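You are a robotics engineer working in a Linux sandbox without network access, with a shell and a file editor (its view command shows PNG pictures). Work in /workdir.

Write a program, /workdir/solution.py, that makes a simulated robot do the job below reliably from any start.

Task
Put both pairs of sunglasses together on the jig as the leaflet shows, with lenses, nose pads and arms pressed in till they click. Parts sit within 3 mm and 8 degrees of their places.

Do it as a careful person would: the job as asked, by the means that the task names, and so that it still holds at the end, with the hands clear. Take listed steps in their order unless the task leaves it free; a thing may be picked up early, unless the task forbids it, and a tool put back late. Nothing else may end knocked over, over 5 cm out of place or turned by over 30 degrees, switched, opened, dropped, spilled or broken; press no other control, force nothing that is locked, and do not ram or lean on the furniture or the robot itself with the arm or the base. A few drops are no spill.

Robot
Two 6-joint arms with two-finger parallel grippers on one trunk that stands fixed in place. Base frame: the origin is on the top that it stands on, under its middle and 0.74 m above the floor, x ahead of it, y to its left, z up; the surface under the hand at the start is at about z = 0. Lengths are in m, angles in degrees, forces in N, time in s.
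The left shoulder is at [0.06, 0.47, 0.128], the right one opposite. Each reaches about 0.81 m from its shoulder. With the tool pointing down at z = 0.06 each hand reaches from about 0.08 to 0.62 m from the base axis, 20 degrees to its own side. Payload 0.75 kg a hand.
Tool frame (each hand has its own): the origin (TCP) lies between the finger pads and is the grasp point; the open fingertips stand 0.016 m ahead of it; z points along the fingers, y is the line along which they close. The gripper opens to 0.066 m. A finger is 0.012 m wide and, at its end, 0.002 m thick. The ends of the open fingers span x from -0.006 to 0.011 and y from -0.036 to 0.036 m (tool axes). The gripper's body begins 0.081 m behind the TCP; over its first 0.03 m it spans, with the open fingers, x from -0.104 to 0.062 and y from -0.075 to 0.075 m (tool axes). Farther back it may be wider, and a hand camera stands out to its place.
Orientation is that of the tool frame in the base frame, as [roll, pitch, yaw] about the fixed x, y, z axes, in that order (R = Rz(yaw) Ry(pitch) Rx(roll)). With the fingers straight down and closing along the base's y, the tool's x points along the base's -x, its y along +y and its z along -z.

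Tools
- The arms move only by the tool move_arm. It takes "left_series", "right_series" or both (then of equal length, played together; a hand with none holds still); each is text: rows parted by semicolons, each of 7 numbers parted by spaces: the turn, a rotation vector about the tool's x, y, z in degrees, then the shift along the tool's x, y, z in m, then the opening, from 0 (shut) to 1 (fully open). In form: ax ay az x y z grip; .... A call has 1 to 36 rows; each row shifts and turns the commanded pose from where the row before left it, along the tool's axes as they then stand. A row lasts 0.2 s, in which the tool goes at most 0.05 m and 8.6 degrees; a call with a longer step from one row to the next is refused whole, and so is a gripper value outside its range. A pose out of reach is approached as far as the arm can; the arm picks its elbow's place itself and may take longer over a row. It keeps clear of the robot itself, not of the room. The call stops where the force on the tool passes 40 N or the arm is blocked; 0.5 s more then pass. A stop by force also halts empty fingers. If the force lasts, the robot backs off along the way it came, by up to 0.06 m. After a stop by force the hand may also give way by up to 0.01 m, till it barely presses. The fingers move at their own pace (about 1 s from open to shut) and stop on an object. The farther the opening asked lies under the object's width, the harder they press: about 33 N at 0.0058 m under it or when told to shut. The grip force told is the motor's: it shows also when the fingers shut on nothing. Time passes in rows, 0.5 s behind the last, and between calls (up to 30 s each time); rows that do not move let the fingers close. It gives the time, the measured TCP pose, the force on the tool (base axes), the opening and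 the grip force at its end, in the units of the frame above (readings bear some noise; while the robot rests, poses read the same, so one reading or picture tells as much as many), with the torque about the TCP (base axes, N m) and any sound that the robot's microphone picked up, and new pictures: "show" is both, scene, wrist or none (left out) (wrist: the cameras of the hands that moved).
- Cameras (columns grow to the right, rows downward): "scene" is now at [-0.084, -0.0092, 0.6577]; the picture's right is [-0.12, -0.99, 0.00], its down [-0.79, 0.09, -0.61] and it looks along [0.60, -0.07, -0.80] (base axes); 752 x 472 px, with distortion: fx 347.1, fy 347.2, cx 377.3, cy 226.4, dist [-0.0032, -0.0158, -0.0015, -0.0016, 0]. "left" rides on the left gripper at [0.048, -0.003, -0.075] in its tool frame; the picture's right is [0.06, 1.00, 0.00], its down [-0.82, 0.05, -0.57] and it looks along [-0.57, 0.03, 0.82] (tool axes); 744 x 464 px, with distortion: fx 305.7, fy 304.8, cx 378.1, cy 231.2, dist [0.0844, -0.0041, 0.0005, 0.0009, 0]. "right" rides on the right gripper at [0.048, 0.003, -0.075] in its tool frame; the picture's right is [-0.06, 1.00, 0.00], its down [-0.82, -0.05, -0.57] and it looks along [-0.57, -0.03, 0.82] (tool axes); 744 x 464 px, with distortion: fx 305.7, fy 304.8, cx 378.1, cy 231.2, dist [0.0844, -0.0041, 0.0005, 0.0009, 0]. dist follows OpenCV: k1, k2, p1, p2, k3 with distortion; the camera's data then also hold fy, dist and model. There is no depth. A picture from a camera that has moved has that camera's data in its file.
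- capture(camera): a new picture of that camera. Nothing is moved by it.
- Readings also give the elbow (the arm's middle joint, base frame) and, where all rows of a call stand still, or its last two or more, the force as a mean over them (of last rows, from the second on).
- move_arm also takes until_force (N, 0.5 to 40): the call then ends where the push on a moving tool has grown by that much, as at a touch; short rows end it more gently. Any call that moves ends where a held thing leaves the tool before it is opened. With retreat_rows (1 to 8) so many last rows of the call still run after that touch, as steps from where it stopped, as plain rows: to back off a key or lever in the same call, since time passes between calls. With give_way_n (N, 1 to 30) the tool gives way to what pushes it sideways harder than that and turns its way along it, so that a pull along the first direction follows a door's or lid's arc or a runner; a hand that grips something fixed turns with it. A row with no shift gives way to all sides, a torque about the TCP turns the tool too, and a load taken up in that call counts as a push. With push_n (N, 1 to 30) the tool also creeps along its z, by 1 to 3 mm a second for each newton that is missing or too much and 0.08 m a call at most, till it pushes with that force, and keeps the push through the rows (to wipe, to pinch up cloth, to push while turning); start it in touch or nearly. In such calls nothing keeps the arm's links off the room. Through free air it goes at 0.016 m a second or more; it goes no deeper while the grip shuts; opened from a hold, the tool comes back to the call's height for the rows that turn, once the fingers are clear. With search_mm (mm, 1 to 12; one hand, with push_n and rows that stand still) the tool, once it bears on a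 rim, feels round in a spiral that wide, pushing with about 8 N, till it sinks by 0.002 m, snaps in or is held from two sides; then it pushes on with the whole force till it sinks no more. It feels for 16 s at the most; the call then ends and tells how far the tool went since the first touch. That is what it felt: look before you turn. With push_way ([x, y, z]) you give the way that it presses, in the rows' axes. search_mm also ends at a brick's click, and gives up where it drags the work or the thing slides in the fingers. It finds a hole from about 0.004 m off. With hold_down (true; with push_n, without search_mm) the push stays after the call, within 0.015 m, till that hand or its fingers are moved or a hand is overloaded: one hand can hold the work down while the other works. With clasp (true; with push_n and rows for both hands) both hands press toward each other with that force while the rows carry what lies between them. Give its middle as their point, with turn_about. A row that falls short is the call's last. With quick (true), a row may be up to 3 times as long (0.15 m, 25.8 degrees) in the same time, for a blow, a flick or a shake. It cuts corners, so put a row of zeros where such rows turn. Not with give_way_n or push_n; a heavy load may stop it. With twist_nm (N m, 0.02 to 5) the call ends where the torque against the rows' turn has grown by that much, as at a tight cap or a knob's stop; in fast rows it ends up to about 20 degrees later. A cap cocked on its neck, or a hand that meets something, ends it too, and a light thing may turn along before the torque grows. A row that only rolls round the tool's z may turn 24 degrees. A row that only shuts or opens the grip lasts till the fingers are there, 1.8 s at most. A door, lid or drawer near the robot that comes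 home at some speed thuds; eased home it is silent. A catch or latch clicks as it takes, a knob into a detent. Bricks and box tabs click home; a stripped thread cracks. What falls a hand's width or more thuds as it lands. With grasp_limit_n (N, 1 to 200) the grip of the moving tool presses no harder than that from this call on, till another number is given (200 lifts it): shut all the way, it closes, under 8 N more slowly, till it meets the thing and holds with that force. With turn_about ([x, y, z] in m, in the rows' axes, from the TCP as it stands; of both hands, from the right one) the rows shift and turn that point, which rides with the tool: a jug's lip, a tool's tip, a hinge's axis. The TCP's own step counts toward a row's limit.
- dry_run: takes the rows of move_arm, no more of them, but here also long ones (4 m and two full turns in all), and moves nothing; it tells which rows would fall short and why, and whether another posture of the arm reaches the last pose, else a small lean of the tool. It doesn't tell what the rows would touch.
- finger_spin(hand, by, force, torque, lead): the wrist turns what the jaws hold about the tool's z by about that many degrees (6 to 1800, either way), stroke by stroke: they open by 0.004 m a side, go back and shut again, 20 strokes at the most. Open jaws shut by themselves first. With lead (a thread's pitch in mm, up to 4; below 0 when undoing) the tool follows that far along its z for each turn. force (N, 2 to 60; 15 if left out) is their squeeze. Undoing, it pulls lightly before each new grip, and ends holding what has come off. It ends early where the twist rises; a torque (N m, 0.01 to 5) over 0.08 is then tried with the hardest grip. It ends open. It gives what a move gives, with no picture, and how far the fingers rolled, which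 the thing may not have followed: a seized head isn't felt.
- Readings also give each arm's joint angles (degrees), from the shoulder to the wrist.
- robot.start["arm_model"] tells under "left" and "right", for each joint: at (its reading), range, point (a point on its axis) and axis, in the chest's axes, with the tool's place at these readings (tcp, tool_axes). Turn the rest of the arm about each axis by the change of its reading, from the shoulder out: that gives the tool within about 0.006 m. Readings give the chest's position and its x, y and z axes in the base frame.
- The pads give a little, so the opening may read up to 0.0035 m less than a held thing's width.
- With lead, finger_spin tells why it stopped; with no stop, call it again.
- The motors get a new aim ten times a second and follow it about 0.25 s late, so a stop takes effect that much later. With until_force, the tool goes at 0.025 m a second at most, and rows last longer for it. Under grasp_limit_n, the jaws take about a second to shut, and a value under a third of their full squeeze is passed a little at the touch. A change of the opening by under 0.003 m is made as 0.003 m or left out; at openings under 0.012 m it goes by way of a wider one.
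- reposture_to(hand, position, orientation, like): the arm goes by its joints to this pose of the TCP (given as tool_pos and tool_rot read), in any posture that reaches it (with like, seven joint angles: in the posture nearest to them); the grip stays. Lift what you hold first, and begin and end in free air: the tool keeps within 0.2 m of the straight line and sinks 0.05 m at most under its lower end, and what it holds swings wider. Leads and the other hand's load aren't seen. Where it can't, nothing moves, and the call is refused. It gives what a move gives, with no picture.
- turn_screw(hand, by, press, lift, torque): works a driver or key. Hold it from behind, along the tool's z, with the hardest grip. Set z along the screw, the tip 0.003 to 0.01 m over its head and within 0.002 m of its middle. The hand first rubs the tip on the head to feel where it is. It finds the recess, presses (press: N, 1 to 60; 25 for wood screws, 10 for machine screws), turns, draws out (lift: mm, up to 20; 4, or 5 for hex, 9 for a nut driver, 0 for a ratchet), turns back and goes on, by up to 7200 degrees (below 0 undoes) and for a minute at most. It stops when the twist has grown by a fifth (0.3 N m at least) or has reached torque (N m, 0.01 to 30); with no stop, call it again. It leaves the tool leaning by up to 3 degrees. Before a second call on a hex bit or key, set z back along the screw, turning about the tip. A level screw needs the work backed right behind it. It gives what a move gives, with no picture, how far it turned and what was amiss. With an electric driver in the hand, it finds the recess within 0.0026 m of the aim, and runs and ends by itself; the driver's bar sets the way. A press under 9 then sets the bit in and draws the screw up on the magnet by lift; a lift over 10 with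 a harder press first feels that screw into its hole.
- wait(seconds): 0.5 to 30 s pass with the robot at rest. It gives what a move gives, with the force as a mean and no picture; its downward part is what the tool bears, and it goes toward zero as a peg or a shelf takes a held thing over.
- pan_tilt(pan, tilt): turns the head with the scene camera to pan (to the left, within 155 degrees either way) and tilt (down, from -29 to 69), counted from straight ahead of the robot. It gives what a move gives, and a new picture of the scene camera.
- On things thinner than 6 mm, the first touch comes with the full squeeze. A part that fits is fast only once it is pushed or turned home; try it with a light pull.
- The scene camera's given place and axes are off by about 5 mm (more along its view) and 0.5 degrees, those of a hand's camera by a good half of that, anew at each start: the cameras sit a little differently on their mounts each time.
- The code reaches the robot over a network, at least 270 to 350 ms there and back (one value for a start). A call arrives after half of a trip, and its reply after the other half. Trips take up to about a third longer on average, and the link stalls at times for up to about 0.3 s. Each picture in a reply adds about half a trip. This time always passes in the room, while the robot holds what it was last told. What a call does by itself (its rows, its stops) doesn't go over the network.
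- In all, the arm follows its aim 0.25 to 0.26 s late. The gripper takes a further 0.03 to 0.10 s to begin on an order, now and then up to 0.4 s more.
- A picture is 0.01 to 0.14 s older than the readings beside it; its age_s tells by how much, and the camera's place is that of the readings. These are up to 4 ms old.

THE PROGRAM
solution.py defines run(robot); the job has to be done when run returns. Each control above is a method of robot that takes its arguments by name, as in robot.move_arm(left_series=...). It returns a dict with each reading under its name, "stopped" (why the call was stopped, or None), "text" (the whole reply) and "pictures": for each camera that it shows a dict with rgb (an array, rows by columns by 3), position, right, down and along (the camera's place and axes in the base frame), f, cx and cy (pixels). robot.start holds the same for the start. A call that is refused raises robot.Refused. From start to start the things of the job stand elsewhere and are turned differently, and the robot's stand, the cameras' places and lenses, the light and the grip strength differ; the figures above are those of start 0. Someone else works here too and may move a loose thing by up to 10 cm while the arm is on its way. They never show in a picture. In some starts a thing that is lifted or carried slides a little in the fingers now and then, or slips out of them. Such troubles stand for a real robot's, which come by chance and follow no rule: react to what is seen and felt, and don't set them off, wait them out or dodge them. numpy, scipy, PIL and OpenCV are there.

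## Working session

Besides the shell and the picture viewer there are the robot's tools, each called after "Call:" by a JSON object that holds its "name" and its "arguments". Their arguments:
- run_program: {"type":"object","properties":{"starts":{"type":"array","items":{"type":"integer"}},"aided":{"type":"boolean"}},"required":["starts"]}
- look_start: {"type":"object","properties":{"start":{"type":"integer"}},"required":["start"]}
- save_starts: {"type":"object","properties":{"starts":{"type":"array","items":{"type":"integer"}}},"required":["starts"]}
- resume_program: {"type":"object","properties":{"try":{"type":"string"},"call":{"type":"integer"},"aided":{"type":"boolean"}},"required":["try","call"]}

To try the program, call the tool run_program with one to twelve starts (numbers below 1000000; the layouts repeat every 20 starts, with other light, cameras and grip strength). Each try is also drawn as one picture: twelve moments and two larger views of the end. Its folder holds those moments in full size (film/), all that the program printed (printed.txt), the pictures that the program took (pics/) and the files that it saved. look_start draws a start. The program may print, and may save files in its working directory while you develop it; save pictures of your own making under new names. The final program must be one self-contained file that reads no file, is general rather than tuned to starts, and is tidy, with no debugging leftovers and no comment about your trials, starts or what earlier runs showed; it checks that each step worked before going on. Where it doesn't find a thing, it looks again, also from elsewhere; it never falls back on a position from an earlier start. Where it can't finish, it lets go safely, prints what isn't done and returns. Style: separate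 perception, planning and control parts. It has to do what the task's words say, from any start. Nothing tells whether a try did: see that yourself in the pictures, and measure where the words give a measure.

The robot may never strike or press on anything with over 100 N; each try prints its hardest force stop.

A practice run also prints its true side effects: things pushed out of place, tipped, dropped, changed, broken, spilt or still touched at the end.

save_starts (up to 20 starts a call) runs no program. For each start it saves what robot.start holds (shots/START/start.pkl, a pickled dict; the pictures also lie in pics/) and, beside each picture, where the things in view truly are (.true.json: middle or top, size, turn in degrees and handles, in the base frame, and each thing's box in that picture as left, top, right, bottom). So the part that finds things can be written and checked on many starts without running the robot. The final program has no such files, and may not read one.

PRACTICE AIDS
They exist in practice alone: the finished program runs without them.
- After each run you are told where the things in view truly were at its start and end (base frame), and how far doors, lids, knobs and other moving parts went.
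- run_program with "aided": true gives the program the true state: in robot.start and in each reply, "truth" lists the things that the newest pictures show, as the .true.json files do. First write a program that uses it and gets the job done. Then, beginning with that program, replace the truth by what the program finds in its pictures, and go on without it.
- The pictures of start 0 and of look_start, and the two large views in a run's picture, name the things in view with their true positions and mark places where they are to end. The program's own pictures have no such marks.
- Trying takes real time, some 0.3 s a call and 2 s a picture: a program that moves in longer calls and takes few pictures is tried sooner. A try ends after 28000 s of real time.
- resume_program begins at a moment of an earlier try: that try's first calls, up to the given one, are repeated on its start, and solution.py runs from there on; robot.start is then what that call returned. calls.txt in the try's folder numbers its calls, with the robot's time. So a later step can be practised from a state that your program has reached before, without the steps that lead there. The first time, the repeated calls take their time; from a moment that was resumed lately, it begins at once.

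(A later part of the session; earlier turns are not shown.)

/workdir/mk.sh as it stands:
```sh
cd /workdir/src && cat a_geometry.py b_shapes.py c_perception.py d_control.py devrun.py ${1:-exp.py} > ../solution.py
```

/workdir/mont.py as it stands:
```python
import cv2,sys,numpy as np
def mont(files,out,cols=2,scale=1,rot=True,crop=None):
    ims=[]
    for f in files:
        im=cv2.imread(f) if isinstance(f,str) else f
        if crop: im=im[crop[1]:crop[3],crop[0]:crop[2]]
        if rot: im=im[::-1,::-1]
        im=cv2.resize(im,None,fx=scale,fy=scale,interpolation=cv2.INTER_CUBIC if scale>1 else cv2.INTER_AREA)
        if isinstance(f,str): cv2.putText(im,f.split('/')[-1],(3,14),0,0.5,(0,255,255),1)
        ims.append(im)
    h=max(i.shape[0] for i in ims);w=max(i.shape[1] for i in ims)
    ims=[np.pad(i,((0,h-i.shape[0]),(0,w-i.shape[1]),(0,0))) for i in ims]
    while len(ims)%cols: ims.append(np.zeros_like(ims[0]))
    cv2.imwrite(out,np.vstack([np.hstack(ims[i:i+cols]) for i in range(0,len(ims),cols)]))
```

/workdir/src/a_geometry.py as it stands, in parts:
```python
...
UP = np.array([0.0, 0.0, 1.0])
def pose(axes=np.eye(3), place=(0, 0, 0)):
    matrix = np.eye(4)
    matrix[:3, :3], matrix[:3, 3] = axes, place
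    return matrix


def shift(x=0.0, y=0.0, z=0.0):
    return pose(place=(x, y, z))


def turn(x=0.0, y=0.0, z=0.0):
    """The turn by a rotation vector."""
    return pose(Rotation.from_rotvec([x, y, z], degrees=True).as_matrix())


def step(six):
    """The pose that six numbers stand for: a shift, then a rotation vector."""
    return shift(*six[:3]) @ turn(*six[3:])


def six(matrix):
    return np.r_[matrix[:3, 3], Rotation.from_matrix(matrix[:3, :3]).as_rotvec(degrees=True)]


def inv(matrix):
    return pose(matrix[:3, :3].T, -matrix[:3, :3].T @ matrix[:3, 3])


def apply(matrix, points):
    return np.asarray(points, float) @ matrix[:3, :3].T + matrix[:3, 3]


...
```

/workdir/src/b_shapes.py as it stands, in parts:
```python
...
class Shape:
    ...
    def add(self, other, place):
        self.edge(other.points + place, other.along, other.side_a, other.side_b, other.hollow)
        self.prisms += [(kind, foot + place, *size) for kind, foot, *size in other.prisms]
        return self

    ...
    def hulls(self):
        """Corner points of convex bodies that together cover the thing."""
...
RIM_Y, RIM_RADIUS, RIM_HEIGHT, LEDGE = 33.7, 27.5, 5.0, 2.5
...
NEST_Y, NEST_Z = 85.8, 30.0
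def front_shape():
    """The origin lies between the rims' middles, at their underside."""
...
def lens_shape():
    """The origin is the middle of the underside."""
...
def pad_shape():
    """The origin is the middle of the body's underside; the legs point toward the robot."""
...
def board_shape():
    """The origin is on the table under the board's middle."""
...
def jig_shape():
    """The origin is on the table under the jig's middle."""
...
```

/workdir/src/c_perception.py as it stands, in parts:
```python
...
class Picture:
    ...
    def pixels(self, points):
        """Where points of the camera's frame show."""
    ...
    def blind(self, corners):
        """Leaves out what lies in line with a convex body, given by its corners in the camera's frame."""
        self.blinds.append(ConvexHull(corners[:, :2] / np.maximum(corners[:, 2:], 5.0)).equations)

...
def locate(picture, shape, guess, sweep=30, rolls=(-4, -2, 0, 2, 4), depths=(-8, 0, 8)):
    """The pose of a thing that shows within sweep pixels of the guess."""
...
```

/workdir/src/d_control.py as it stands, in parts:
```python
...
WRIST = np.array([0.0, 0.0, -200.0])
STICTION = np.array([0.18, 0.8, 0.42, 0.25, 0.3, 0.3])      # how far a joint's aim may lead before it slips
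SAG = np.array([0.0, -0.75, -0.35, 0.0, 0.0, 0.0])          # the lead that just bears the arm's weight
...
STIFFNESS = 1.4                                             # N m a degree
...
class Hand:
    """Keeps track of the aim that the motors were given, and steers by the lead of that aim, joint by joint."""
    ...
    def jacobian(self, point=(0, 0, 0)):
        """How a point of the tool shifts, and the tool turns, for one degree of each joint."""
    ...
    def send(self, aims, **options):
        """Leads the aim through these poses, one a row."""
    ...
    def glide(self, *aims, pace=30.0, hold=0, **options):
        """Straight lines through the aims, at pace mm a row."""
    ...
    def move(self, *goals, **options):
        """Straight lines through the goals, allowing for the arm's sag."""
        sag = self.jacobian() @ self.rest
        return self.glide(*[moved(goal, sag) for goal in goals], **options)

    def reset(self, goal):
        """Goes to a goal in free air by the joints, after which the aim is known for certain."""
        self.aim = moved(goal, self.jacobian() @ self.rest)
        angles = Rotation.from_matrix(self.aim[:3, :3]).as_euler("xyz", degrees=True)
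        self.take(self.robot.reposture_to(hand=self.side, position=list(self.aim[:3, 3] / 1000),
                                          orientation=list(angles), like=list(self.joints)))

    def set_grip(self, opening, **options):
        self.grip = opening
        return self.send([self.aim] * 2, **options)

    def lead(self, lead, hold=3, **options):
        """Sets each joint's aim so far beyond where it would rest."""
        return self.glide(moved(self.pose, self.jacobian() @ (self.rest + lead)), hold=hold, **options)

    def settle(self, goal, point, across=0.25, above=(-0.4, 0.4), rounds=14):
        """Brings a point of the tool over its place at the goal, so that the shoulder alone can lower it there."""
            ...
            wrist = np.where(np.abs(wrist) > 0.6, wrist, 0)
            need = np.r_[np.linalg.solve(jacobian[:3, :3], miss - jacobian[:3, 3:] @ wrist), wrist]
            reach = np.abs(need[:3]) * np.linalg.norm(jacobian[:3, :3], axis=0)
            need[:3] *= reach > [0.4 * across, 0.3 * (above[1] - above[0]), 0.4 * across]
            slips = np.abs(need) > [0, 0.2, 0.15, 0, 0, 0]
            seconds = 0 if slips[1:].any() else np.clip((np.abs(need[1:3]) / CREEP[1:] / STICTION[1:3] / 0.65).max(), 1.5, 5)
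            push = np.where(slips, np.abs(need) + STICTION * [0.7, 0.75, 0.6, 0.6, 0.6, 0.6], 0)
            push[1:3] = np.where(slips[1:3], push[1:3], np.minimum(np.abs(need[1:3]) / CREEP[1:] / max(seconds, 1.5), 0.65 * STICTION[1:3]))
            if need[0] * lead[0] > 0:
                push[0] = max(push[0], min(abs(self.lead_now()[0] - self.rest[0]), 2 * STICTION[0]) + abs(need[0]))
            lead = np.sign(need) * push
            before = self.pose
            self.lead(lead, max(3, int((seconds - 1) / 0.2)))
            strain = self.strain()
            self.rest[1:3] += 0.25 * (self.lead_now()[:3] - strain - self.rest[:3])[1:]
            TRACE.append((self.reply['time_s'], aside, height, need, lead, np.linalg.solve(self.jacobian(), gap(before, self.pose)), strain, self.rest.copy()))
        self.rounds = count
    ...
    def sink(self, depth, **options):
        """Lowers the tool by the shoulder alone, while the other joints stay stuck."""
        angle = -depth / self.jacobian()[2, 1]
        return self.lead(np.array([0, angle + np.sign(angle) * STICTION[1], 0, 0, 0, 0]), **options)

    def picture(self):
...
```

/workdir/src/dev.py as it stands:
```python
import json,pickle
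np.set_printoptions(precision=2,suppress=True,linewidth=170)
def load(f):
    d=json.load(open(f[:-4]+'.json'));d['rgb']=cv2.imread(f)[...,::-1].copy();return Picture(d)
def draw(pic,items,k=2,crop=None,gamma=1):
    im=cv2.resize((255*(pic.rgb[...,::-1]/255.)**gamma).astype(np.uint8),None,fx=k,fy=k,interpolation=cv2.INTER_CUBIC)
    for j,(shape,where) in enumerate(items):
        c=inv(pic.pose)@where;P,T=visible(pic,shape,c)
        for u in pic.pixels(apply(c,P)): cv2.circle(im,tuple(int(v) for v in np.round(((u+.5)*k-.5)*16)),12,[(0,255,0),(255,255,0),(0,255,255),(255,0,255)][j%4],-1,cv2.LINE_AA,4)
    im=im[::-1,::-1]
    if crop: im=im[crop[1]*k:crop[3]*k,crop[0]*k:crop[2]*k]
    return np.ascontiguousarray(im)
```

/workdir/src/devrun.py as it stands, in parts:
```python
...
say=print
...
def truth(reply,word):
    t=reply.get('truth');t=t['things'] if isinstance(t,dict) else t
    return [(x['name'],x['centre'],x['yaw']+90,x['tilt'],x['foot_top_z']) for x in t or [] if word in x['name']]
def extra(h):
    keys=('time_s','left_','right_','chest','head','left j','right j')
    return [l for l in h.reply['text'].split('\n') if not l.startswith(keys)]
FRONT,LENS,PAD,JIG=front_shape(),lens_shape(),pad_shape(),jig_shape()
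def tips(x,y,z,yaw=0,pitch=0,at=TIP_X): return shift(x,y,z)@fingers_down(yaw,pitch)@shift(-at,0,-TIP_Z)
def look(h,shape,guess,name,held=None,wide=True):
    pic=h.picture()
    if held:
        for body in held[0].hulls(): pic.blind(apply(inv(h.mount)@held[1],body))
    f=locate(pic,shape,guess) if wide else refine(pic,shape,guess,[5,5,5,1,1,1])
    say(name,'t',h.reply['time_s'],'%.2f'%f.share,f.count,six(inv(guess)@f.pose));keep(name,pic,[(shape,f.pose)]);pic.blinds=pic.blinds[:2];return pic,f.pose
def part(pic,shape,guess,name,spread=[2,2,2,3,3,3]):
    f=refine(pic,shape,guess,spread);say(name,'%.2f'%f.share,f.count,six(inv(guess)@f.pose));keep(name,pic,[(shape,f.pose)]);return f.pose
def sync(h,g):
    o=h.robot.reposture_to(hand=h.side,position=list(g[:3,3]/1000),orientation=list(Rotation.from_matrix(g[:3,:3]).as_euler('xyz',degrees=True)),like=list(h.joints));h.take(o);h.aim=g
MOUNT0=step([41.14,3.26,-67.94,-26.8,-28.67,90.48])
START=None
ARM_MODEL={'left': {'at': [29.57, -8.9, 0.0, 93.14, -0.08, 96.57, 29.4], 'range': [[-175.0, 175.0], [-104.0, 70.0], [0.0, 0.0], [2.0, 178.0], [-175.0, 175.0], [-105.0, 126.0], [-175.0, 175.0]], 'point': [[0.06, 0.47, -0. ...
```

```bash
cd /workdir; python - <<'EOF'
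s=open('src/d_control.py').read()
s=s.replace("STICTION = np.array([0.18, 0.8, 0.42, 0.25, 0.3, 0.3])      # how far a joint's aim may lead before it slips",
"STICTION = np.array([0.18, 0.65, 0.55, 0.25, 0.3, 0.3])     # how far a joint's aim may lead before it slips")
s=s.replace("""            if need[0] * lead[0] > 0:""","""            push[1] += 0.45 * (slips[1] and need[1] < 0)
            if need[0] * lead[0] > 0:""")
s=s.replace("angle + np.sign(angle) * STICTION[1]","angle + 0.55")
open('src/d_control.py','w').write(s)
s=open('src/devrun.py').read()
s=s[:s.index('def sync')]+"MOUNT0=step([41.14,3.26,-67.94,-26.8,-28.67,90.48])\n"
open('src/devrun.py','w').write(s)
EOF
cat > src/exp.py <<'EOF'
def run(robot):
    h=Hand(robot,'right');h.mount=MOUNT0
    h.reset(shift(z=100)@h.pose)
    B=board_shape().add(LENS,[8,50,21.8]).add(LENS,[8,-50,21.8]).add(PAD,[12.8,0,20.4])
    O=shift(293,-315,0)@turn(z=-8);Jg=shift(350,0,0);Y,PI=-105,-10
    h.move(shift(z=40)@h.pose,O@tips(-30,-20,200,0,0),O@tips(-20,-30,200,Y,PI),O@tips(0,-50,90,Y,PI));pic,O=look(h,B,O,'b0')
    h.set_grip(56)
    h.move(O@tips(8,-50,40,Y,PI));pic,O=look(h,B,O,'b1',wide=False)
    L=part(pic,LENS,O@shift(8,-50,21.8),'l1',[2,2,.2,.2,.2,.1]);P=(3,0,15.5)
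    g=L@tips(0,0,3-1.7,Y,PI,3);h.move(shift(z=3)@g,pace=8);h.settle(g,P,.7,(0,2.5))
    pic,O=look(h,B,O,'b2',wide=False);L=part(pic,LENS,O@shift(8,-50,21.8),'l2',[2,2,.2,.2,.2,.1])
    g=L@tips(0,0,3-1.7,Y,PI,3);h.settle(g,P,.7,(-.25,.25));h.lead(np.zeros(6),0)
    h.set_grip(0,grasp_limit_n=15);say('grip',h.opening,h.reply['right_grip_force'],six(inv(g)@h.pose));inh=inv(h.pose)@L
    h.move(O@tips(8,-50,60,Y,PI),pace=10);pic=h.picture();inh=inv(h.pose)@part(pic,LENS,h.pose@inh,'held',[2,2,.5,1,1,.1]);say(h.opening,truth(h.reply,'blue'))
    S=jig_shape().add(FRONT,[0,-NEST_Y,NEST_Z]);y=-NEST_Y+RIM_Y;W=turn(z=25)
    h.move(O@tips(-30,-50,190,Y,PI),shift(z=160)@Jg@shift(0,y,NEST_Z)@W@inv(inh),Jg@shift(0,y,NEST_Z+70)@W@inv(inh))
    pic,Jg=look(h,S,Jg,'jig0',(LENS,inh))
    h.move(Jg@shift(0,y,NEST_Z+25)@W@inv(inh))
    pic,Jg=look(h,S,Jg,'jig1',(LENS,inh),False)
    g=Jg@shift(0,y,NEST_Z+5)@W@inv(inh);h.move(shift(z=3)@g,pace=8);h.settle(g,inh[:3,3],.6,(1,3))
    pic,Jg=look(h,S,Jg,'jig2',(LENS,inh),False)
    for b in LENS.hulls(): pic.blind(apply(inv(h.mount)@inh,b))
    F=part(pic,FRONT,Jg@shift(0,-NEST_Y,NEST_Z),'f2',[1,1,.5,.2,.2,1]);pic.blinds=pic.blinds[:2];part(pic,LENS,h.pose@inh,'held2',[.5,.5,.3,1,1,.1])
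    g=F@shift(0,RIM_Y,5)@W@inv(inh);h.settle(g,inh[:3,3],.25,(.7,2))
    for k in range(3):
        h.sink(2+k);say('sink',six(inv(F)@h.pose@inh),h.force)
    pic=h.picture();F=part(pic,FRONT,F,'f3',[1,1,.5,.2,.2,1]);L=part(pic,LENS,h.pose@inh,'held3',[.5,.5,.3,1,1,.1]);say(six(inv(F)@L),truth(h.reply,'blue'))
    say('STATE',list(six(h.aim)),list(six(F)),list(six(inh)),list(h.rest))
EOF
sh mk.sh
```

```text
(no output)
```

Call:
{"name": "resume_program", "arguments": {"try": "011_start0", "call": 75, "aided": true}}

```text
start 0: the program ran to its end; ended at 288 s after 45 calls; force stops 0; side effects: coral front is still touched; coral lens1 is still touched; picture: runs/021_start0/film.png
truly, at the start (base frame, m): tortoiseshell sunglasses front middle [0.232, 0.282, 0.026], turned -88.0 degrees; coral sunglasses front middle [0.239, -0.307, 0.026], turned -98.0 degrees; green lens middle [0.293, 0.334, 0.023], turned -88.0 degrees; green lens middle [0.297, 0.234, 0.023], turned -88.0 degrees; orange nose pad middle [0.294, 0.284, 0.025], turned -88.0 degrees; tortoiseshell sunglasses arm middle [0.338, 0.32, 0.08], turned -88.0 degrees; tortoiseshell sunglasses arm middle [0.34, 0.25, 0.08], turned -88.0 degrees; blue lens middle [0.308, -0.266, 0.023], turned -98.0 degrees; blue lens middle [0.294, -0.365, 0.023], turned -98.0 degrees; white nose pad middle [0.301, -0.316, 0.025], turned -98.0 degrees; coral sunglasses arm middle [0.35, -0.288, 0.08], turned -98.0 degrees; coral sunglasses arm middle [0.34, -0.357, 0.08], turned -98.0 degrees; sunglasses jig middle [0.35, 0.0, 0.018], turned -90.0 degrees; tortoiseshell parts board middle [0.287, 0.284, 0.022], turned -88.0 degrees; leaflet middle [0.556, -0.084, 0.133], turned -85.0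 degrees; coral parts board middle [0.293, -0.315, 0.022], turned -98.0 degrees
truly, at the end (base frame, m): tortoiseshell sunglasses front middle [0.232, 0.282, 0.026], turned -88.0 degrees; coral sunglasses front middle [0.35, -0.085, 0.036], turned -89.0 degrees; green lens middle [0.293, 0.334, 0.023], turned -88.0 degrees; green lens middle [0.297, 0.234, 0.023], turned -88.0 degrees; orange nose pad middle [0.294, 0.284, 0.025], turned -88.0 degrees; tortoiseshell sunglasses arm middle [0.338, 0.32, 0.08], turned -88.0 degrees; tortoiseshell sunglasses arm middle [0.34, 0.25, 0.08], turned -88.0 degrees; blue lens middle [0.308, -0.266, 0.023], turned -98.0 degrees; blue lens middle [0.35, -0.051, 0.037], turned -69.0 degrees; white nose pad middle [0.301, -0.316, 0.025], turned -98.0 degrees; coral sunglasses arm middle [0.35, -0.288, 0.08], turned -98.0 degrees; coral sunglasses arm middle [0.34, -0.357, 0.08], turned -98.0 degrees; sunglasses jig middle [0.35, 0.0, 0.018], turned -90.0 degrees; leaflet middle [0.556, -0.084, 0.133], turned -85.0 degrees; tortoiseshell parts board middle [0.287, 0.284, 0.022], turned -88.0 degrees; coral parts board middle [0.293, -0.315, 0.022], turned -98.0 degrees
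b0 t 192.0 0.92 167 [ 2.29  6.64  3.68  2.08  0.24 -3.  ]
b1 t 195.9 0.84 119 [ 1.43 -2.37 -0.55 -0.4  -0.03 -0.38]
l1 1.00 71 [ 0.05  0.09  0.36 -0.04  0.06 -0.  ]
settle 2 3s [-0.13 -0.48] 1.21 [ 0.02  0.06 -0.61] [-0.71 -0.32]
b2 t 202.1 0.88 103 [ 0.74 -0.85  0.02 -0.17  0.07 -0.2 ]
l2 0.99 68 [ 0.04  0.03  0.22  0.03  0.02 -0.  ]
settle 2 5s [0.06 0.6 ] 0.10 [ 0.02 -0.38  0.32] [-0.66 -0.2 ]
grip 44.4 13.0 [-1.09  0.38 -0.24  0.2  -0.39  0.19]
held 1.00 65 [ 0.52  0.61  0.24 -0.09  0.75 -0.  ]
44.4 [('blue lens', [0.308, -0.266, 0.023], -8.0, 0, [0.022, 0.025]), ('blue lens', [0.293, -0.366, 0.056], -13.0, 1, [0.054, 0.058])]
jig0 t 219.0 0.79 205 [-0.41  6.96  7.2   3.22 -1.25 -3.01]
jig1 t 221.8 0.72 239 [ 0.67 -2.51 -3.82 -1.56  1.61 -0.2 ]
settle 5 9s [-0.36  0.37] 1.80 [ 0.12  0.18 -0.14] [-1.02 -0.3 ]
jig2 t 233.4 0.78 284 [-0.94 -0.14  0.41  0.22  0.59  0.72]
f2 0.82 212 [ 0.03  0.   -0.04 -0.1   0.06  0.08]
held2 0.98 65 [ 0.08  0.2  -0.    0.84  1.02 -0.  ]
settle 13 48s [-0.27 -0.38] 1.49 [0.15 0.2  0.26] [-0.81 -0.46]
sink [ 0.46 33.27  5.64 -0.28 -0.08 24.76] [-3.47 -4.12  3.04]
sink [ 0.84 33.77  5.58  0.02 -0.09 24.66] [-2.63 -3.96  4.52]
sink [ 0.82 33.76  5.48  0.03  0.   24.68] [-3.   -4.27  6.37]
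f3 0.70 214 [ 0.94 -0.36  0.12  0.06 -0.03  0.13]
held3 1.00 65 [ 0.01  0.14  0.04 -0.34  1.21 -0.  ]
[-0.1  34.36  5.37 -0.62  1.16 24.55] [('blue lens', [0.308, -0.266, 0.023], -8.0, 0, [0.022, 0.025]), ('blue lens', [0.35, -0.051, 0.037], 21.0, 0, [0.035, 0.038])]
STATE [np.float64(350.8245157955306), np.float64(-54.92874717661702), np.float64(53.60685807494034), np.float64(-112.8425440028264), np.float64(-127.85432227136565), np.float64(-11.93539570691774)] [np.float64(347.03201646904205), np.float64(-82.57389473376011), np.float64(30.817155732347985), np.float64(1.9041872587484774), np.float64(1.0099093010460043), np.float64(-2.2320606708094366)] [np.float64(4.727320404371795), np.float64(0.005731273348260402), np.float64(16.87687645245775), np.float64(138.0856923954086), np.float64(105.74726079570233), np.float64(12.393388258719828)] [np.float64(0.0), np.float64(-0.8091585567682276), np.float64(-0.4592575692745803), np.float64(0.0), np.float64(0.0), np.float64(0.0)]
```

```bash
cd /workdir; python -c "
from mont import mont
d='runs/021_start0/'
mont([d+x+'.jpg' for x in ('b2','jig1','f2','f3')],'/tmp/m.png',cols=2,rot=False,crop=(350,250,1150,928))
"; tail -3 runs/021_start0/calls.txt
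```

```text
118 285.1 s move_arm
119 286.8 s move_arm
120 288.0 s move_arm
```

View /tmp/m.png

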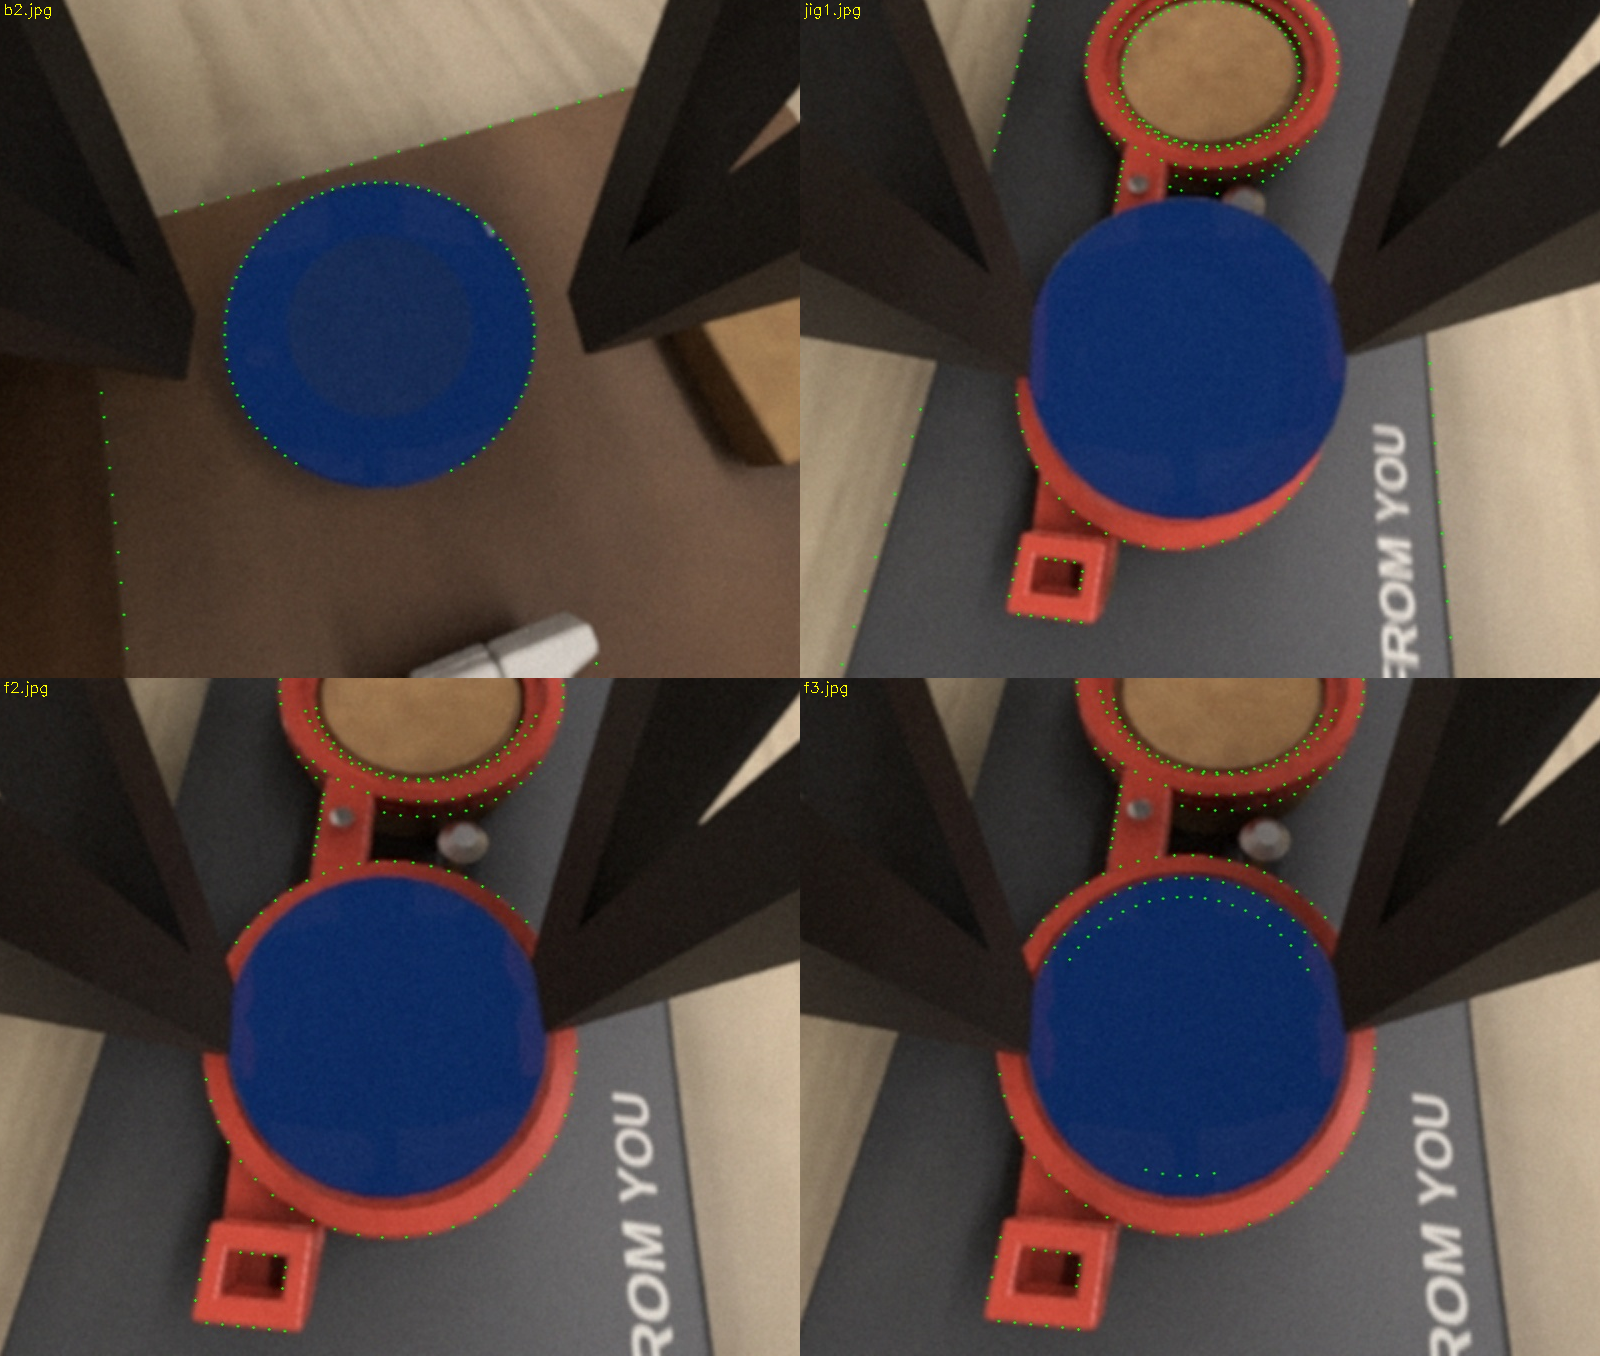

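```bash
cd /workdir; cat > src/exp.py <<'EOF'
def run(robot):
    h=Hand(robot,'right');h.mount=MOUNT0;h.grip=0
    h.aim=step([350.8245,-54.92875,53.60686,-112.842544,-127.854322,-11.935396]);F=step([347.032,-82.5739,30.817,1.904,1.0099,-2.232]);inh=step([4.7273,0.0057,16.8769,138.0857,105.7473,12.3934])
    S=jig_shape().add(FRONT,[0,-NEST_Y,NEST_Z])
    h.send([h.aim]*4,push_n=8,search_mm=3,push_way=list(h.aim[:3,:3].T@-UP));say(h.reply['time_s'],six(inv(F)@h.pose@inh),h.force)
    pic=h.picture();F=part(pic,FRONT,F,'f3',[1,1,.5,.2,.2,1]);L=part(pic,LENS,h.pose@inh,'held3',[.5,.5,1,1,1,.1]);say(six(inv(F)@L),truth(h.reply,'blue')[1])
    h.set_grip(51);say(six(inv(F)@h.pose@inh),h.force)
    h.glide(shift(z=50)@h.aim,pace=10);h.reset(h.pose)
    pic=h.picture();F=part(pic,FRONT,F,'f4',[2,2,1,.3,.3,1]);L=part(pic,LENS,F@shift(0,RIM_Y,4),'l4',[1,1,1,2,2,.1]);say(six(inv(F)@L),truth(h.reply,'blue')[1])
    h.set_grip(0,grasp_limit_n=200)
    g=F@tips(0,RIM_Y,7,-80,-5);h.move(shift(z=4)@g,pace=8);h.settle(g,(4,0,15.5),1,(1,4))
    for n in (4,8,12,16,20,25):
        J=h.jacobian(WRIST);ld=np.r_[np.radians(1)*0+(J[:3,:3].T@[0,0,-n])*.0573/STIFFNESS,0,0,0];ld[1]+=.9
        h.lead(ld);say(n,h.reply['time_s'],six(inv(F)@h.pose@shift(4,0,15.5))[:3],h.force,truth(h.reply,'blue')[1:])
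    h.move(shift(z=30)@h.pose,pace=10);h.set_grip(66)
    pic=h.picture();F=part(pic,FRONT,F,'f5',[2,2,1,.3,.3,1]);L=part(pic,LENS,F@shift(0,RIM_Y,2.5),'l5',[1,1,1,2,2,.1]);say(six(inv(F)@L),truth(h.reply,'blue')[1])
EOF
sh mk.sh
```

```text
(no output)
```

Call:
{"name": "resume_program", "arguments": {"try": "021_start0", "call": 120, "aided": true}}

```text
start 0: the program ran to its end; ended at 348 s after 19 calls; force stops 2, the hardest at 42 N; side effects: none; picture: runs/022_start0/film.png
truly, at the start (base frame, m): tortoiseshell sunglasses front middle [0.232, 0.282, 0.026], turned -88.0 degrees; coral sunglasses front middle [0.239, -0.307, 0.026], turned -98.0 degrees; green lens middle [0.293, 0.334, 0.023], turned -88.0 degrees; green lens middle [0.297, 0.234, 0.023], turned -88.0 degrees; orange nose pad middle [0.294, 0.284, 0.025], turned -88.0 degrees; tortoiseshell sunglasses arm middle [0.338, 0.32, 0.08], turned -88.0 degrees; tortoiseshell sunglasses arm middle [0.34, 0.25, 0.08], turned -88.0 degrees; blue lens middle [0.308, -0.266, 0.023], turned -98.0 degrees; blue lens middle [0.294, -0.365, 0.023], turned -98.0 degrees; white nose pad middle [0.301, -0.316, 0.025], turned -98.0 degrees; coral sunglasses arm middle [0.35, -0.288, 0.08], turned -98.0 degrees; coral sunglasses arm middle [0.34, -0.357, 0.08], turned -98.0 degrees; sunglasses jig middle [0.35, 0.0, 0.018], turned -90.0 degrees; tortoiseshell parts board middle [0.287, 0.284, 0.022], turned -88.0 degrees; leaflet middle [0.556, -0.084, 0.133], turned -85.0 degrees; coral parts board middle [0.293, -0.315, 0.022], turned -98.0 degrees
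truly, at the end (base frame, m): tortoiseshell sunglasses front middle [0.232, 0.282, 0.026], turned -88.0 degrees; coral sunglasses front middle [0.349, -0.085, 0.036], turned -90.0 degrees; green lens middle [0.293, 0.334, 0.023], turned -88.0 degrees; green lens middle [0.297, 0.234, 0.023], turned -88.0 degrees; orange nose pad middle [0.294, 0.284, 0.025], turned -88.0 degrees; tortoiseshell sunglasses arm middle [0.338, 0.32, 0.08], turned -88.0 degrees; tortoiseshell sunglasses arm middle [0.34, 0.25, 0.08], turned -88.0 degrees; blue lens middle [0.309, -0.266, 0.023], turned -98.0 degrees; blue lens middle [0.234, -0.313, 0.019], turned 94.0 degrees; white nose pad middle [0.301, -0.316, 0.025], turned -98.0 degrees; coral sunglasses arm middle [0.35, -0.287, 0.08], turned -98.0 degrees; coral sunglasses arm middle [0.34, -0.357, 0.079], turned -98.0 degrees; sunglasses jig middle [0.35, 0.0, 0.018], turned -90.0 degrees; leaflet middle [0.556, -0.084, 0.133], turned -85.0 degrees; tortoiseshell parts board middle [0.287, 0.284, 0.022], turned -88.0 degrees; coral parts board middle [0.294, -0.315, 0.022], turned -98.0 degrees
7, -0.0009]']
307.6 [ -64.07 -216.84   40.11    2.24   -1.24   -5.51] [-1.47  0.1   9.46]
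f3 0.00 0 [0. 0. 0. 0. 0. 0.]
held3 0.25 9 [-0.02  0.08 -0.59 -0.12  0.18 -0.  ]
[ -64.18 -216.83   39.42    2.13   -1.06   -5.41] ('blue lens', [0.234, -0.314, 0.019], 184.0, 20, [0.008, 0.029])
[ -64.41 -216.9    40.12    2.36   -1.17   -5.29] [-1.94  0.7  11.54]
f4 0.00 0 [0. 0. 0. 0. 0. 0.]
l4 0.00 0 [0. 0. 0. 0. 0. 0.]
[-0.  33.7  4.   0.   0.   0. ] ('blue lens', [0.234, -0.313, 0.019], 184.0, 20, [0.008, 0.029])
settle 2 7s [0.11 0.85] 1.34 [0.41 0.26 0.12] [-0.81 -0.31]
4 333.5 [-0.64 31.5   2.25] [-1.82 -2.8  16.16] [('blue lens', [0.234, -0.313, 0.019], 184.0, 20, [0.008, 0.029])]
8 335.1 [-0.53 31.6   1.95] [-2.45 -3.72 34.51] [('blue lens', [0.234, -0.313, 0.019], 184.0, 20, [0.008, 0.029])]
!! 336.4 stopped in row 3 (right hand): the force on the tool passed its limit at 42 N (the readings are from after the stop); the commanded pose is now the measured one ['stops so far: 1, the hardest at 42 N', 'stopped in row 3 (right hand): the force on the tool passed its limit at 42 N (the readings are from after the stop); the commanded pose is now the measured one']
12 336.4 [-2.01 31.33  2.63] [-5.6  -6.9  39.57] [('blue lens', [0.234, -0.313, 0.019], 184.0, 20, [0.008, 0.029])]
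!! 338.0 None ['stops so far: 1, the hardest at 42 N']
16 338.0 [-1.55 31.9   2.31] [-3.87 -5.86 13.21] [('blue lens', [0.234, -0.313, 0.019], 184.0, 20, [0.008, 0.029])]
!! 339.6 None ['stops so far: 1, the hardest at 42 N']
20 339.6 [-1.57 31.97  2.07] [ -8.75 -12.4   27.35] [('blue lens', [0.234, -0.313, 0.019], 184.0, 20, [0.008, 0.029])]
!! 340.9 stopped in row 3 (right hand): the force on the tool passed its limit at 42 N (the readings are from after the stop); the commanded pose is now the measured one ['stops so far: 2, the hardest at 42 N', 'stopped in row 3 (right hand): the force on the tool passed its limit at 42 N (the readings are from after the stop); the commanded pose is now the measured one']
25 340.9 [-1.54 31.96  2.44] [-11.39 -15.2   37.91] [('blue lens', [0.234, -0.313, 0.019], 184.0, 20, [0.008, 0.029])]
!! 344.7 None ['stops so far: 2, the hardest at 42 N']
!! 346.7 None ['stops so far: 2, the hardest at 42 N']
!! 348.0 None ['stops so far: 2, the hardest at 42 N']
f5 0.44 116 [-2.09  1.4   0.23 -0.04 -0.12 -0.77]
l5 0.45 36 [ 1.1   1.83  1.41 -0.45 -0.91  0.  ]
[ 1.1  35.53  3.91 -0.45 -0.91  0.  ] ('blue lens', [0.234, -0.313, 0.019], 184.0, 20, [0.008, 0.029])
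```

```bash
cd /workdir; head -c 1800 runs/022_start0/printed.txt; head -4 runs/022_start0/calls.txt; tail -19 runs/022_start0/calls.txt | head -4
```

```text
!! 307.6 None ['the right tool went since the first touch: [-0.0014, -0.0017, -0.0009]']
307.6 [ -64.07 -216.84   40.11    2.24   -1.24   -5.51] [-1.47  0.1   9.46]
f3 0.00 0 [0. 0. 0. 0. 0. 0.]
held3 0.25 9 [-0.02  0.08 -0.59 -0.12  0.18 -0.  ]
[ -64.18 -216.83   39.42    2.13   -1.06   -5.41] ('blue lens', [0.234, -0.314, 0.019], 184.0, 20, [0.008, 0.029])
[ -64.41 -216.9    40.12    2.36   -1.17   -5.29] [-1.94  0.7  11.54]
f4 0.00 0 [0. 0. 0. 0. 0. 0.]
l4 0.00 0 [0. 0. 0. 0. 0. 0.]
[-0.  33.7  4.   0.   0.   0. ] ('blue lens', [0.234, -0.313, 0.019], 184.0, 20, [0.008, 0.029])
settle 2 7s [0.11 0.85] 1.34 [0.41 0.26 0.12] [-0.81 -0.31]
4 333.5 [-0.64 31.5   2.25] [-1.82 -2.8  16.16] [('blue lens', [0.234, -0.313, 0.019], 184.0, 20, [0.008, 0.029])]
8 335.1 [-0.53 31.6   1.95] [-2.45 -3.72 34.51] [('blue lens', [0.234, -0.313, 0.019], 184.0, 20, [0.008, 0.029])]
!! 336.4 stopped in row 3 (right hand): the force on the tool passed its limit at 42 N (the readings are from after the stop); the commanded pose is now the measured one ['stops so far: 1, the hardest at 42 N', 'stopped in row 3 (right hand): the force on the tool passed its limit at 42 N (the readings are from after the stop); the commanded pose is now the measured one']
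12 336.4 [-2.01 31.33  2.63] [-5.6  -6.9  39.57] [('blue lens', [0.234, -0.313, 0.019], 184.0, 20, [0.008, 0.029])]
!! 338.0 None ['stops so far: 1, the hardest at 42 N']
16 338.0 [-1.55 31.9   2.31] [-3.87 -5.86 13.21] [('blue lens', [0.234, -0.313, 0.019], 184.0, 20, [0.008, 0.029])]
!! 339.6 None ['stops so far: 1, the hardest at 42 N']
20 339.6 [-1.57 31.97  2.07] [ -8.75 -12.4   27.35] [('blue lens', [0.234, -0.313, 0.019], 184.0, 20, [0.008, 0.029])]
!! 340.9 stopped in row 3 (right hand): the force on the tool passed its limit at 42 N1 1.1 s move_arm
2 5.0 s move_arm
3 6.2 s move_arm
4 10.7 s move_arm
121 307.6 s move_arm
122 308.9 s move_arm
123 310.9 s move_arm
124 313.0 s move_arm
```

View /workdir/runs/022_start0/film.png

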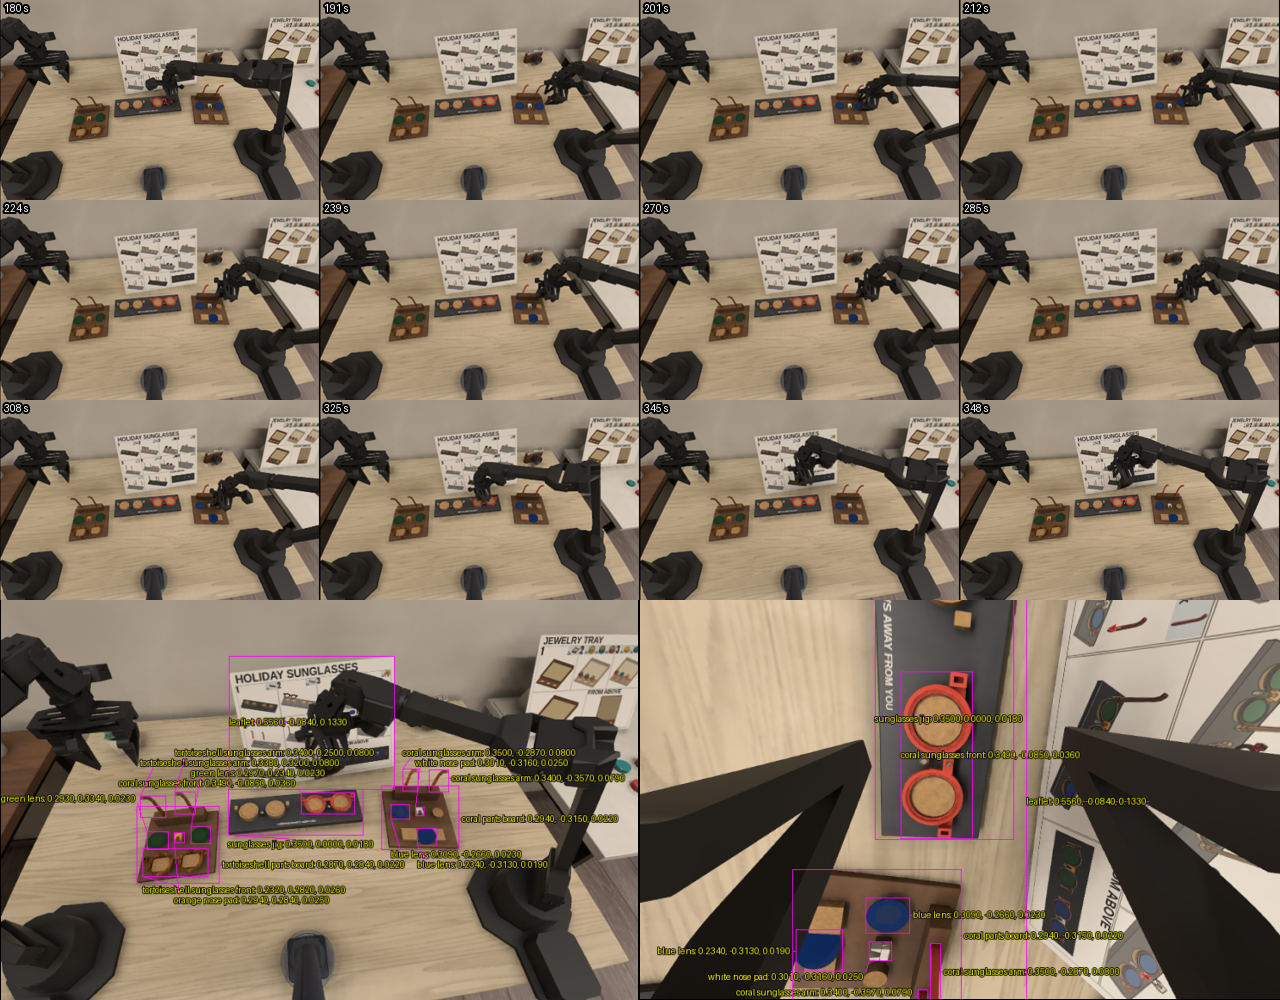

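```bash
cd /workdir; diff runs/021_start0/calls.txt runs/022_start0/calls.txt | head -40; ls runs/022_start0/pics; sed -n '70,100p' runs/021_start0/calls.txt | tr '\n' ';'
```

```text
92,120c92,139
< 92 217.8 s move_arm
< 93 219.0 s move_arm
< 94 220.6 s move_arm
< 95 221.8 s move_arm
< 96 223.4 s move_arm
< 97 225.1 s move_arm
< 98 226.7 s move_arm
< 99 228.9 s move_arm
< 100 230.6 s move_arm
< 101 232.2 s move_arm
< 102 233.4 s move_arm
< 103 235.3 s move_arm
< 104 240.3 s move_arm
< 105 242.0 s move_arm
< 106 247.0 s move_arm
< 107 252.0 s move_arm
< 108 257.1 s move_arm
< 109 259.9 s move_arm
< 110 264.5 s move_arm
< 111 267.2 s move_arm
< 112 271.6 s move_arm
< 113 273.2 s move_arm
< 114 275.2 s move_arm
< 115 280.3 s move_arm
< 116 281.9 s move_arm
< 117 283.5 s move_arm
< 118 285.1 s move_arm
< 119 286.8 s move_arm
< 120 288.0 s move_arm
---
> 92 216.1 s move_arm
> 93 217.4 s move_arm
> 94 218.9 s move_arm
> 95 220.2 s move_arm
> 96 221.9 s move_arm
> 97 223.5 s move_arm
> 98 225.2 s move_arm
> 99 227.4 s move_arm
> 100 229.0 s move_arm
158_right.json
158_right.png
161_right.json
161_right.png
165_right.json
165_right.png
180_right.json
180_right.png
70 172.9 s move_arm;71 174.1 s move_arm;72 177.2 s move_arm;73 178.6 s move_arm;74 180.2 s move_arm;75 181.4 s move_arm;76 183.0 s reposture_to;77 190.8 s move_arm;78 192.0 s move_arm;79 193.5 s move_arm;80 194.7 s move_arm;81 195.9 s move_arm;82 197.4 s move_arm;83 199.0 s move_arm;84 200.8 s move_arm;85 202.1 s move_arm;86 203.9 s move_arm;87 207.0 s move_arm;88 208.0 s move_arm;89 210.0 s move_arm;90 211.6 s move_arm;91 212.9 s move_arm;92 217.8 s move_arm;93 219.0 s move_arm;94 220.6 s move_arm;95 221.8 s move_arm;96 223.4 s move_arm;97 225.1 s move_arm;98 226.7 s move_arm;99 228.9 s move_arm;100 230.6 s move_arm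;
```

```bash
cd /workdir; python - <<'EOF'
s=open('src/exp.py').read()
s=s.replace("    S=jig_shape()","    say(six(inv(F)@h.pose@inh),h.opening)\n    if h.opening<40: return\n    S=jig_shape()")
s=s.replace("*.0573/STIFFNESS","*.0573/6.3").replace("ld[1]+=.9","ld[1]+=.6")
open('src/exp.py','w').write(s)
s=open('src/devrun.py').read()
s=s.replace("keys=('time_s',","keys=('stops so far','stopped in','time_s',")
open('src/devrun.py','w').write(s)
EOF
sh mk.sh
```

```text
(no output)
```

Call:
{"name": "resume_program", "arguments": {"try": "021_start0", "call": 119, "aided": true}}

```text
start 0: the program ran to its end; ended at 337 s after 19 calls; force stops 0; side effects: none; picture: runs/023_start0/film.png
truly, at the start (base frame, m): tortoiseshell sunglasses front middle [0.232, 0.282, 0.026], turned -88.0 degrees; coral sunglasses front middle [0.239, -0.307, 0.026], turned -98.0 degrees; green lens middle [0.293, 0.334, 0.023], turned -88.0 degrees; green lens middle [0.297, 0.234, 0.023], turned -88.0 degrees; orange nose pad middle [0.294, 0.284, 0.025], turned -88.0 degrees; tortoiseshell sunglasses arm middle [0.338, 0.32, 0.08], turned -88.0 degrees; tortoiseshell sunglasses arm middle [0.34, 0.25, 0.08], turned -88.0 degrees; blue lens middle [0.308, -0.266, 0.023], turned -98.0 degrees; blue lens middle [0.294, -0.365, 0.023], turned -98.0 degrees; white nose pad middle [0.301, -0.316, 0.025], turned -98.0 degrees; coral sunglasses arm middle [0.35, -0.288, 0.08], turned -98.0 degrees; coral sunglasses arm middle [0.34, -0.357, 0.08], turned -98.0 degrees; sunglasses jig middle [0.35, 0.0, 0.018], turned -90.0 degrees; tortoiseshell parts board middle [0.287, 0.284, 0.022], turned -88.0 degrees; leaflet middle [0.556, -0.084, 0.133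], turned -85.0 degrees; coral parts board middle [0.293, -0.315, 0.022], turned -98.0 degrees
truly, at the end (base frame, m): tortoiseshell sunglasses front middle [0.232, 0.282, 0.026], turned -88.0 degrees; coral sunglasses front middle [0.349, -0.085, 0.036], turned -90.0 degrees; green lens middle [0.293, 0.334, 0.023], turned -88.0 degrees; green lens middle [0.297, 0.234, 0.023], turned -88.0 degrees; orange nose pad middle [0.294, 0.284, 0.025], turned -88.0 degrees; tortoiseshell sunglasses arm middle [0.338, 0.32, 0.08], turned -88.0 degrees; tortoiseshell sunglasses arm middle [0.34, 0.25, 0.08], turned -88.0 degrees; blue lens middle [0.308, -0.266, 0.023], turned -98.0 degrees; blue lens middle [0.349, -0.052, 0.034], turned -72.0 degrees; white nose pad middle [0.301, -0.316, 0.025], turned -98.0 degrees; coral sunglasses arm middle [0.35, -0.288, 0.08], turned -98.0 degrees; coral sunglasses arm middle [0.34, -0.357, 0.08], turned -98.0 degrees; sunglasses jig middle [0.35, 0.0, 0.018], turned -90.0 degrees; leaflet middle [0.556, -0.084, 0.133], turned -85.0 degrees; tortoiseshell parts board middle [0.287, 0.284, 0.022], turned -88.0 degrees; coral parts board middle [0.293, -0.315, 0.022], turned -98.0 degrees
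[ 0.97 35.41  5.42  0.07 -0.16 24.41] 44.2
!! 303.7 None ['the right tool went since the first touch: [-0.0006, 0.0008, -0.0006]']
303.7 [ 0.23 35.93  4.81 -0.4   0.22 23.28] [-0.68 -2.45 10.23]
f3 0.69 212 [-0.32  1.04  0.05 -0.11  0.01  0.11]
held3 0.94 60 [ 0.1   0.02  0.9   0.45  0.32 -0.  ]
[ 0.81 34.95  5.72  0.09  0.69 22.98] ('blue lens', [0.35, -0.049, 0.037], 19.0, 0, [0.035, 0.038])
[ 3.34 35.57  5.18 -0.1  -0.04 22.43] [-3.75 -5.69  8.39]
f4 0.81 257 [-1.77  0.17  0.02  0.18  0.13 -0.52]
l4 1.00 80 [ 0.18  0.45  0.08 -2.46  0.35 -0.  ]
[ 0.18 34.15  4.08 -2.46  0.35 -0.  ] ('blue lens', [0.349, -0.051, 0.036], 18.0, 0, [0.034, 0.037])
settle 2 7s [-0.06  0.03] 1.49 [ 0.14 -0.13  0.06] [-0.88 -0.36]
4 323.0 [ 0.21 33.42  6.69] [-2.36 -3.32  3.66] [('blue lens', [0.349, -0.051, 0.036], 18.0, 0, [0.034, 0.037])]
8 324.6 [ 0.5  33.72  6.38] [-2.19 -3.03  9.03] [('blue lens', [0.349, -0.051, 0.035], 18.0, 0, [0.034, 0.037])]
12 326.3 [ 0.48 33.84  6.19] [-1.18 -2.39 13.43] [('blue lens', [0.349, -0.051, 0.035], 18.0, 1, [0.034, 0.037])]
16 327.9 [ 0.6  34.02  5.38] [-1.28 -1.45 16.81] [('blue lens', [0.349, -0.05, 0.035], 18.0, 2, [0.033, 0.037])]
!! 329.5 None ['heard: snap']
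20 329.5 [ 0.37 33.68  4.99] [-3.53 -4.82 19.46] [('blue lens', [0.349, -0.051, 0.034], 18.0, 0, [0.033, 0.036])]
25 331.1 [ 0.35 33.78  4.89] [-1.23 -1.85 23.65] [('blue lens', [0.349, -0.051, 0.034], 18.0, 0, [0.033, 0.036])]
f5 0.85 285 [-0.21 -1.14 -0.39 -0.18 -0.14 -0.01]
l5 1.00 62 [ 0.06  0.7   1.16 -0.68  0.54 -0.  ]
[ 0.06 34.4   3.66 -0.68  0.54 -0.  ] ('blue lens', [0.349, -0.052, 0.034], 18.0, 0, [0.033, 0.036])
```

```bash
cd /workdir; cat > t.py <<'EOF'
exec(open('src/a_geometry.py').read());exec(open('src/b_shapes.py').read());exec(open('src/c_perception.py').read());exec(open('src/dev.py').read())
B=board_shape().add(front_shape(),[-55.2,0,20.4]).add(lens_shape(),[8,50,21.8]).add(lens_shape(),[8,-50,21.8]).add(pad_shape(),[12.8,0,20.4])
O=shift(293,-315,0)@turn(z=-8);ims=[];ims2=[]
for n in ('004_start0/pics/042','004_start0/pics/040','004_start0/pics/029','004_start0/pics/033','004_start0/pics/036','003_start0/pics/021'):
    p=load(f'runs/{n}_right.png');f=locate(p,B,O,sweep=60);print(n,f.share,f.count)
    for c,out,r in (([8,0,25],ims,20),([-55.2+11,0,27],ims2,14)):
        q=apply(inv(p.pose)@f.pose,c);u=p.pixels(q);s=r*305/q[2]
        M=np.array([[-s/130,0,u[0]+s],[0,-s/130,u[1]+s]])
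        out.append(cv2.warpAffine((255*(p.rgb[...,::-1]/255.)**.75).astype(np.uint8),M,(260,260),flags=cv2.INTER_CUBIC|cv2.WARP_INVERSE_MAP))
cv2.imwrite('/tmp/m.png',np.vstack([np.hstack(ims),np.hstack(ims2)]))
EOF
python t.py
```

```text
004_start0/pics/042 0.7439024390243902 244
004_start0/pics/040 0.7439353099730458 276
004_start0/pics/029 0.7413173652694611 619
004_start0/pics/033 0.83125 532
004_start0/pics/036 0.9504716981132075 403
003_start0/pics/021 0.7900113507377979 696
```

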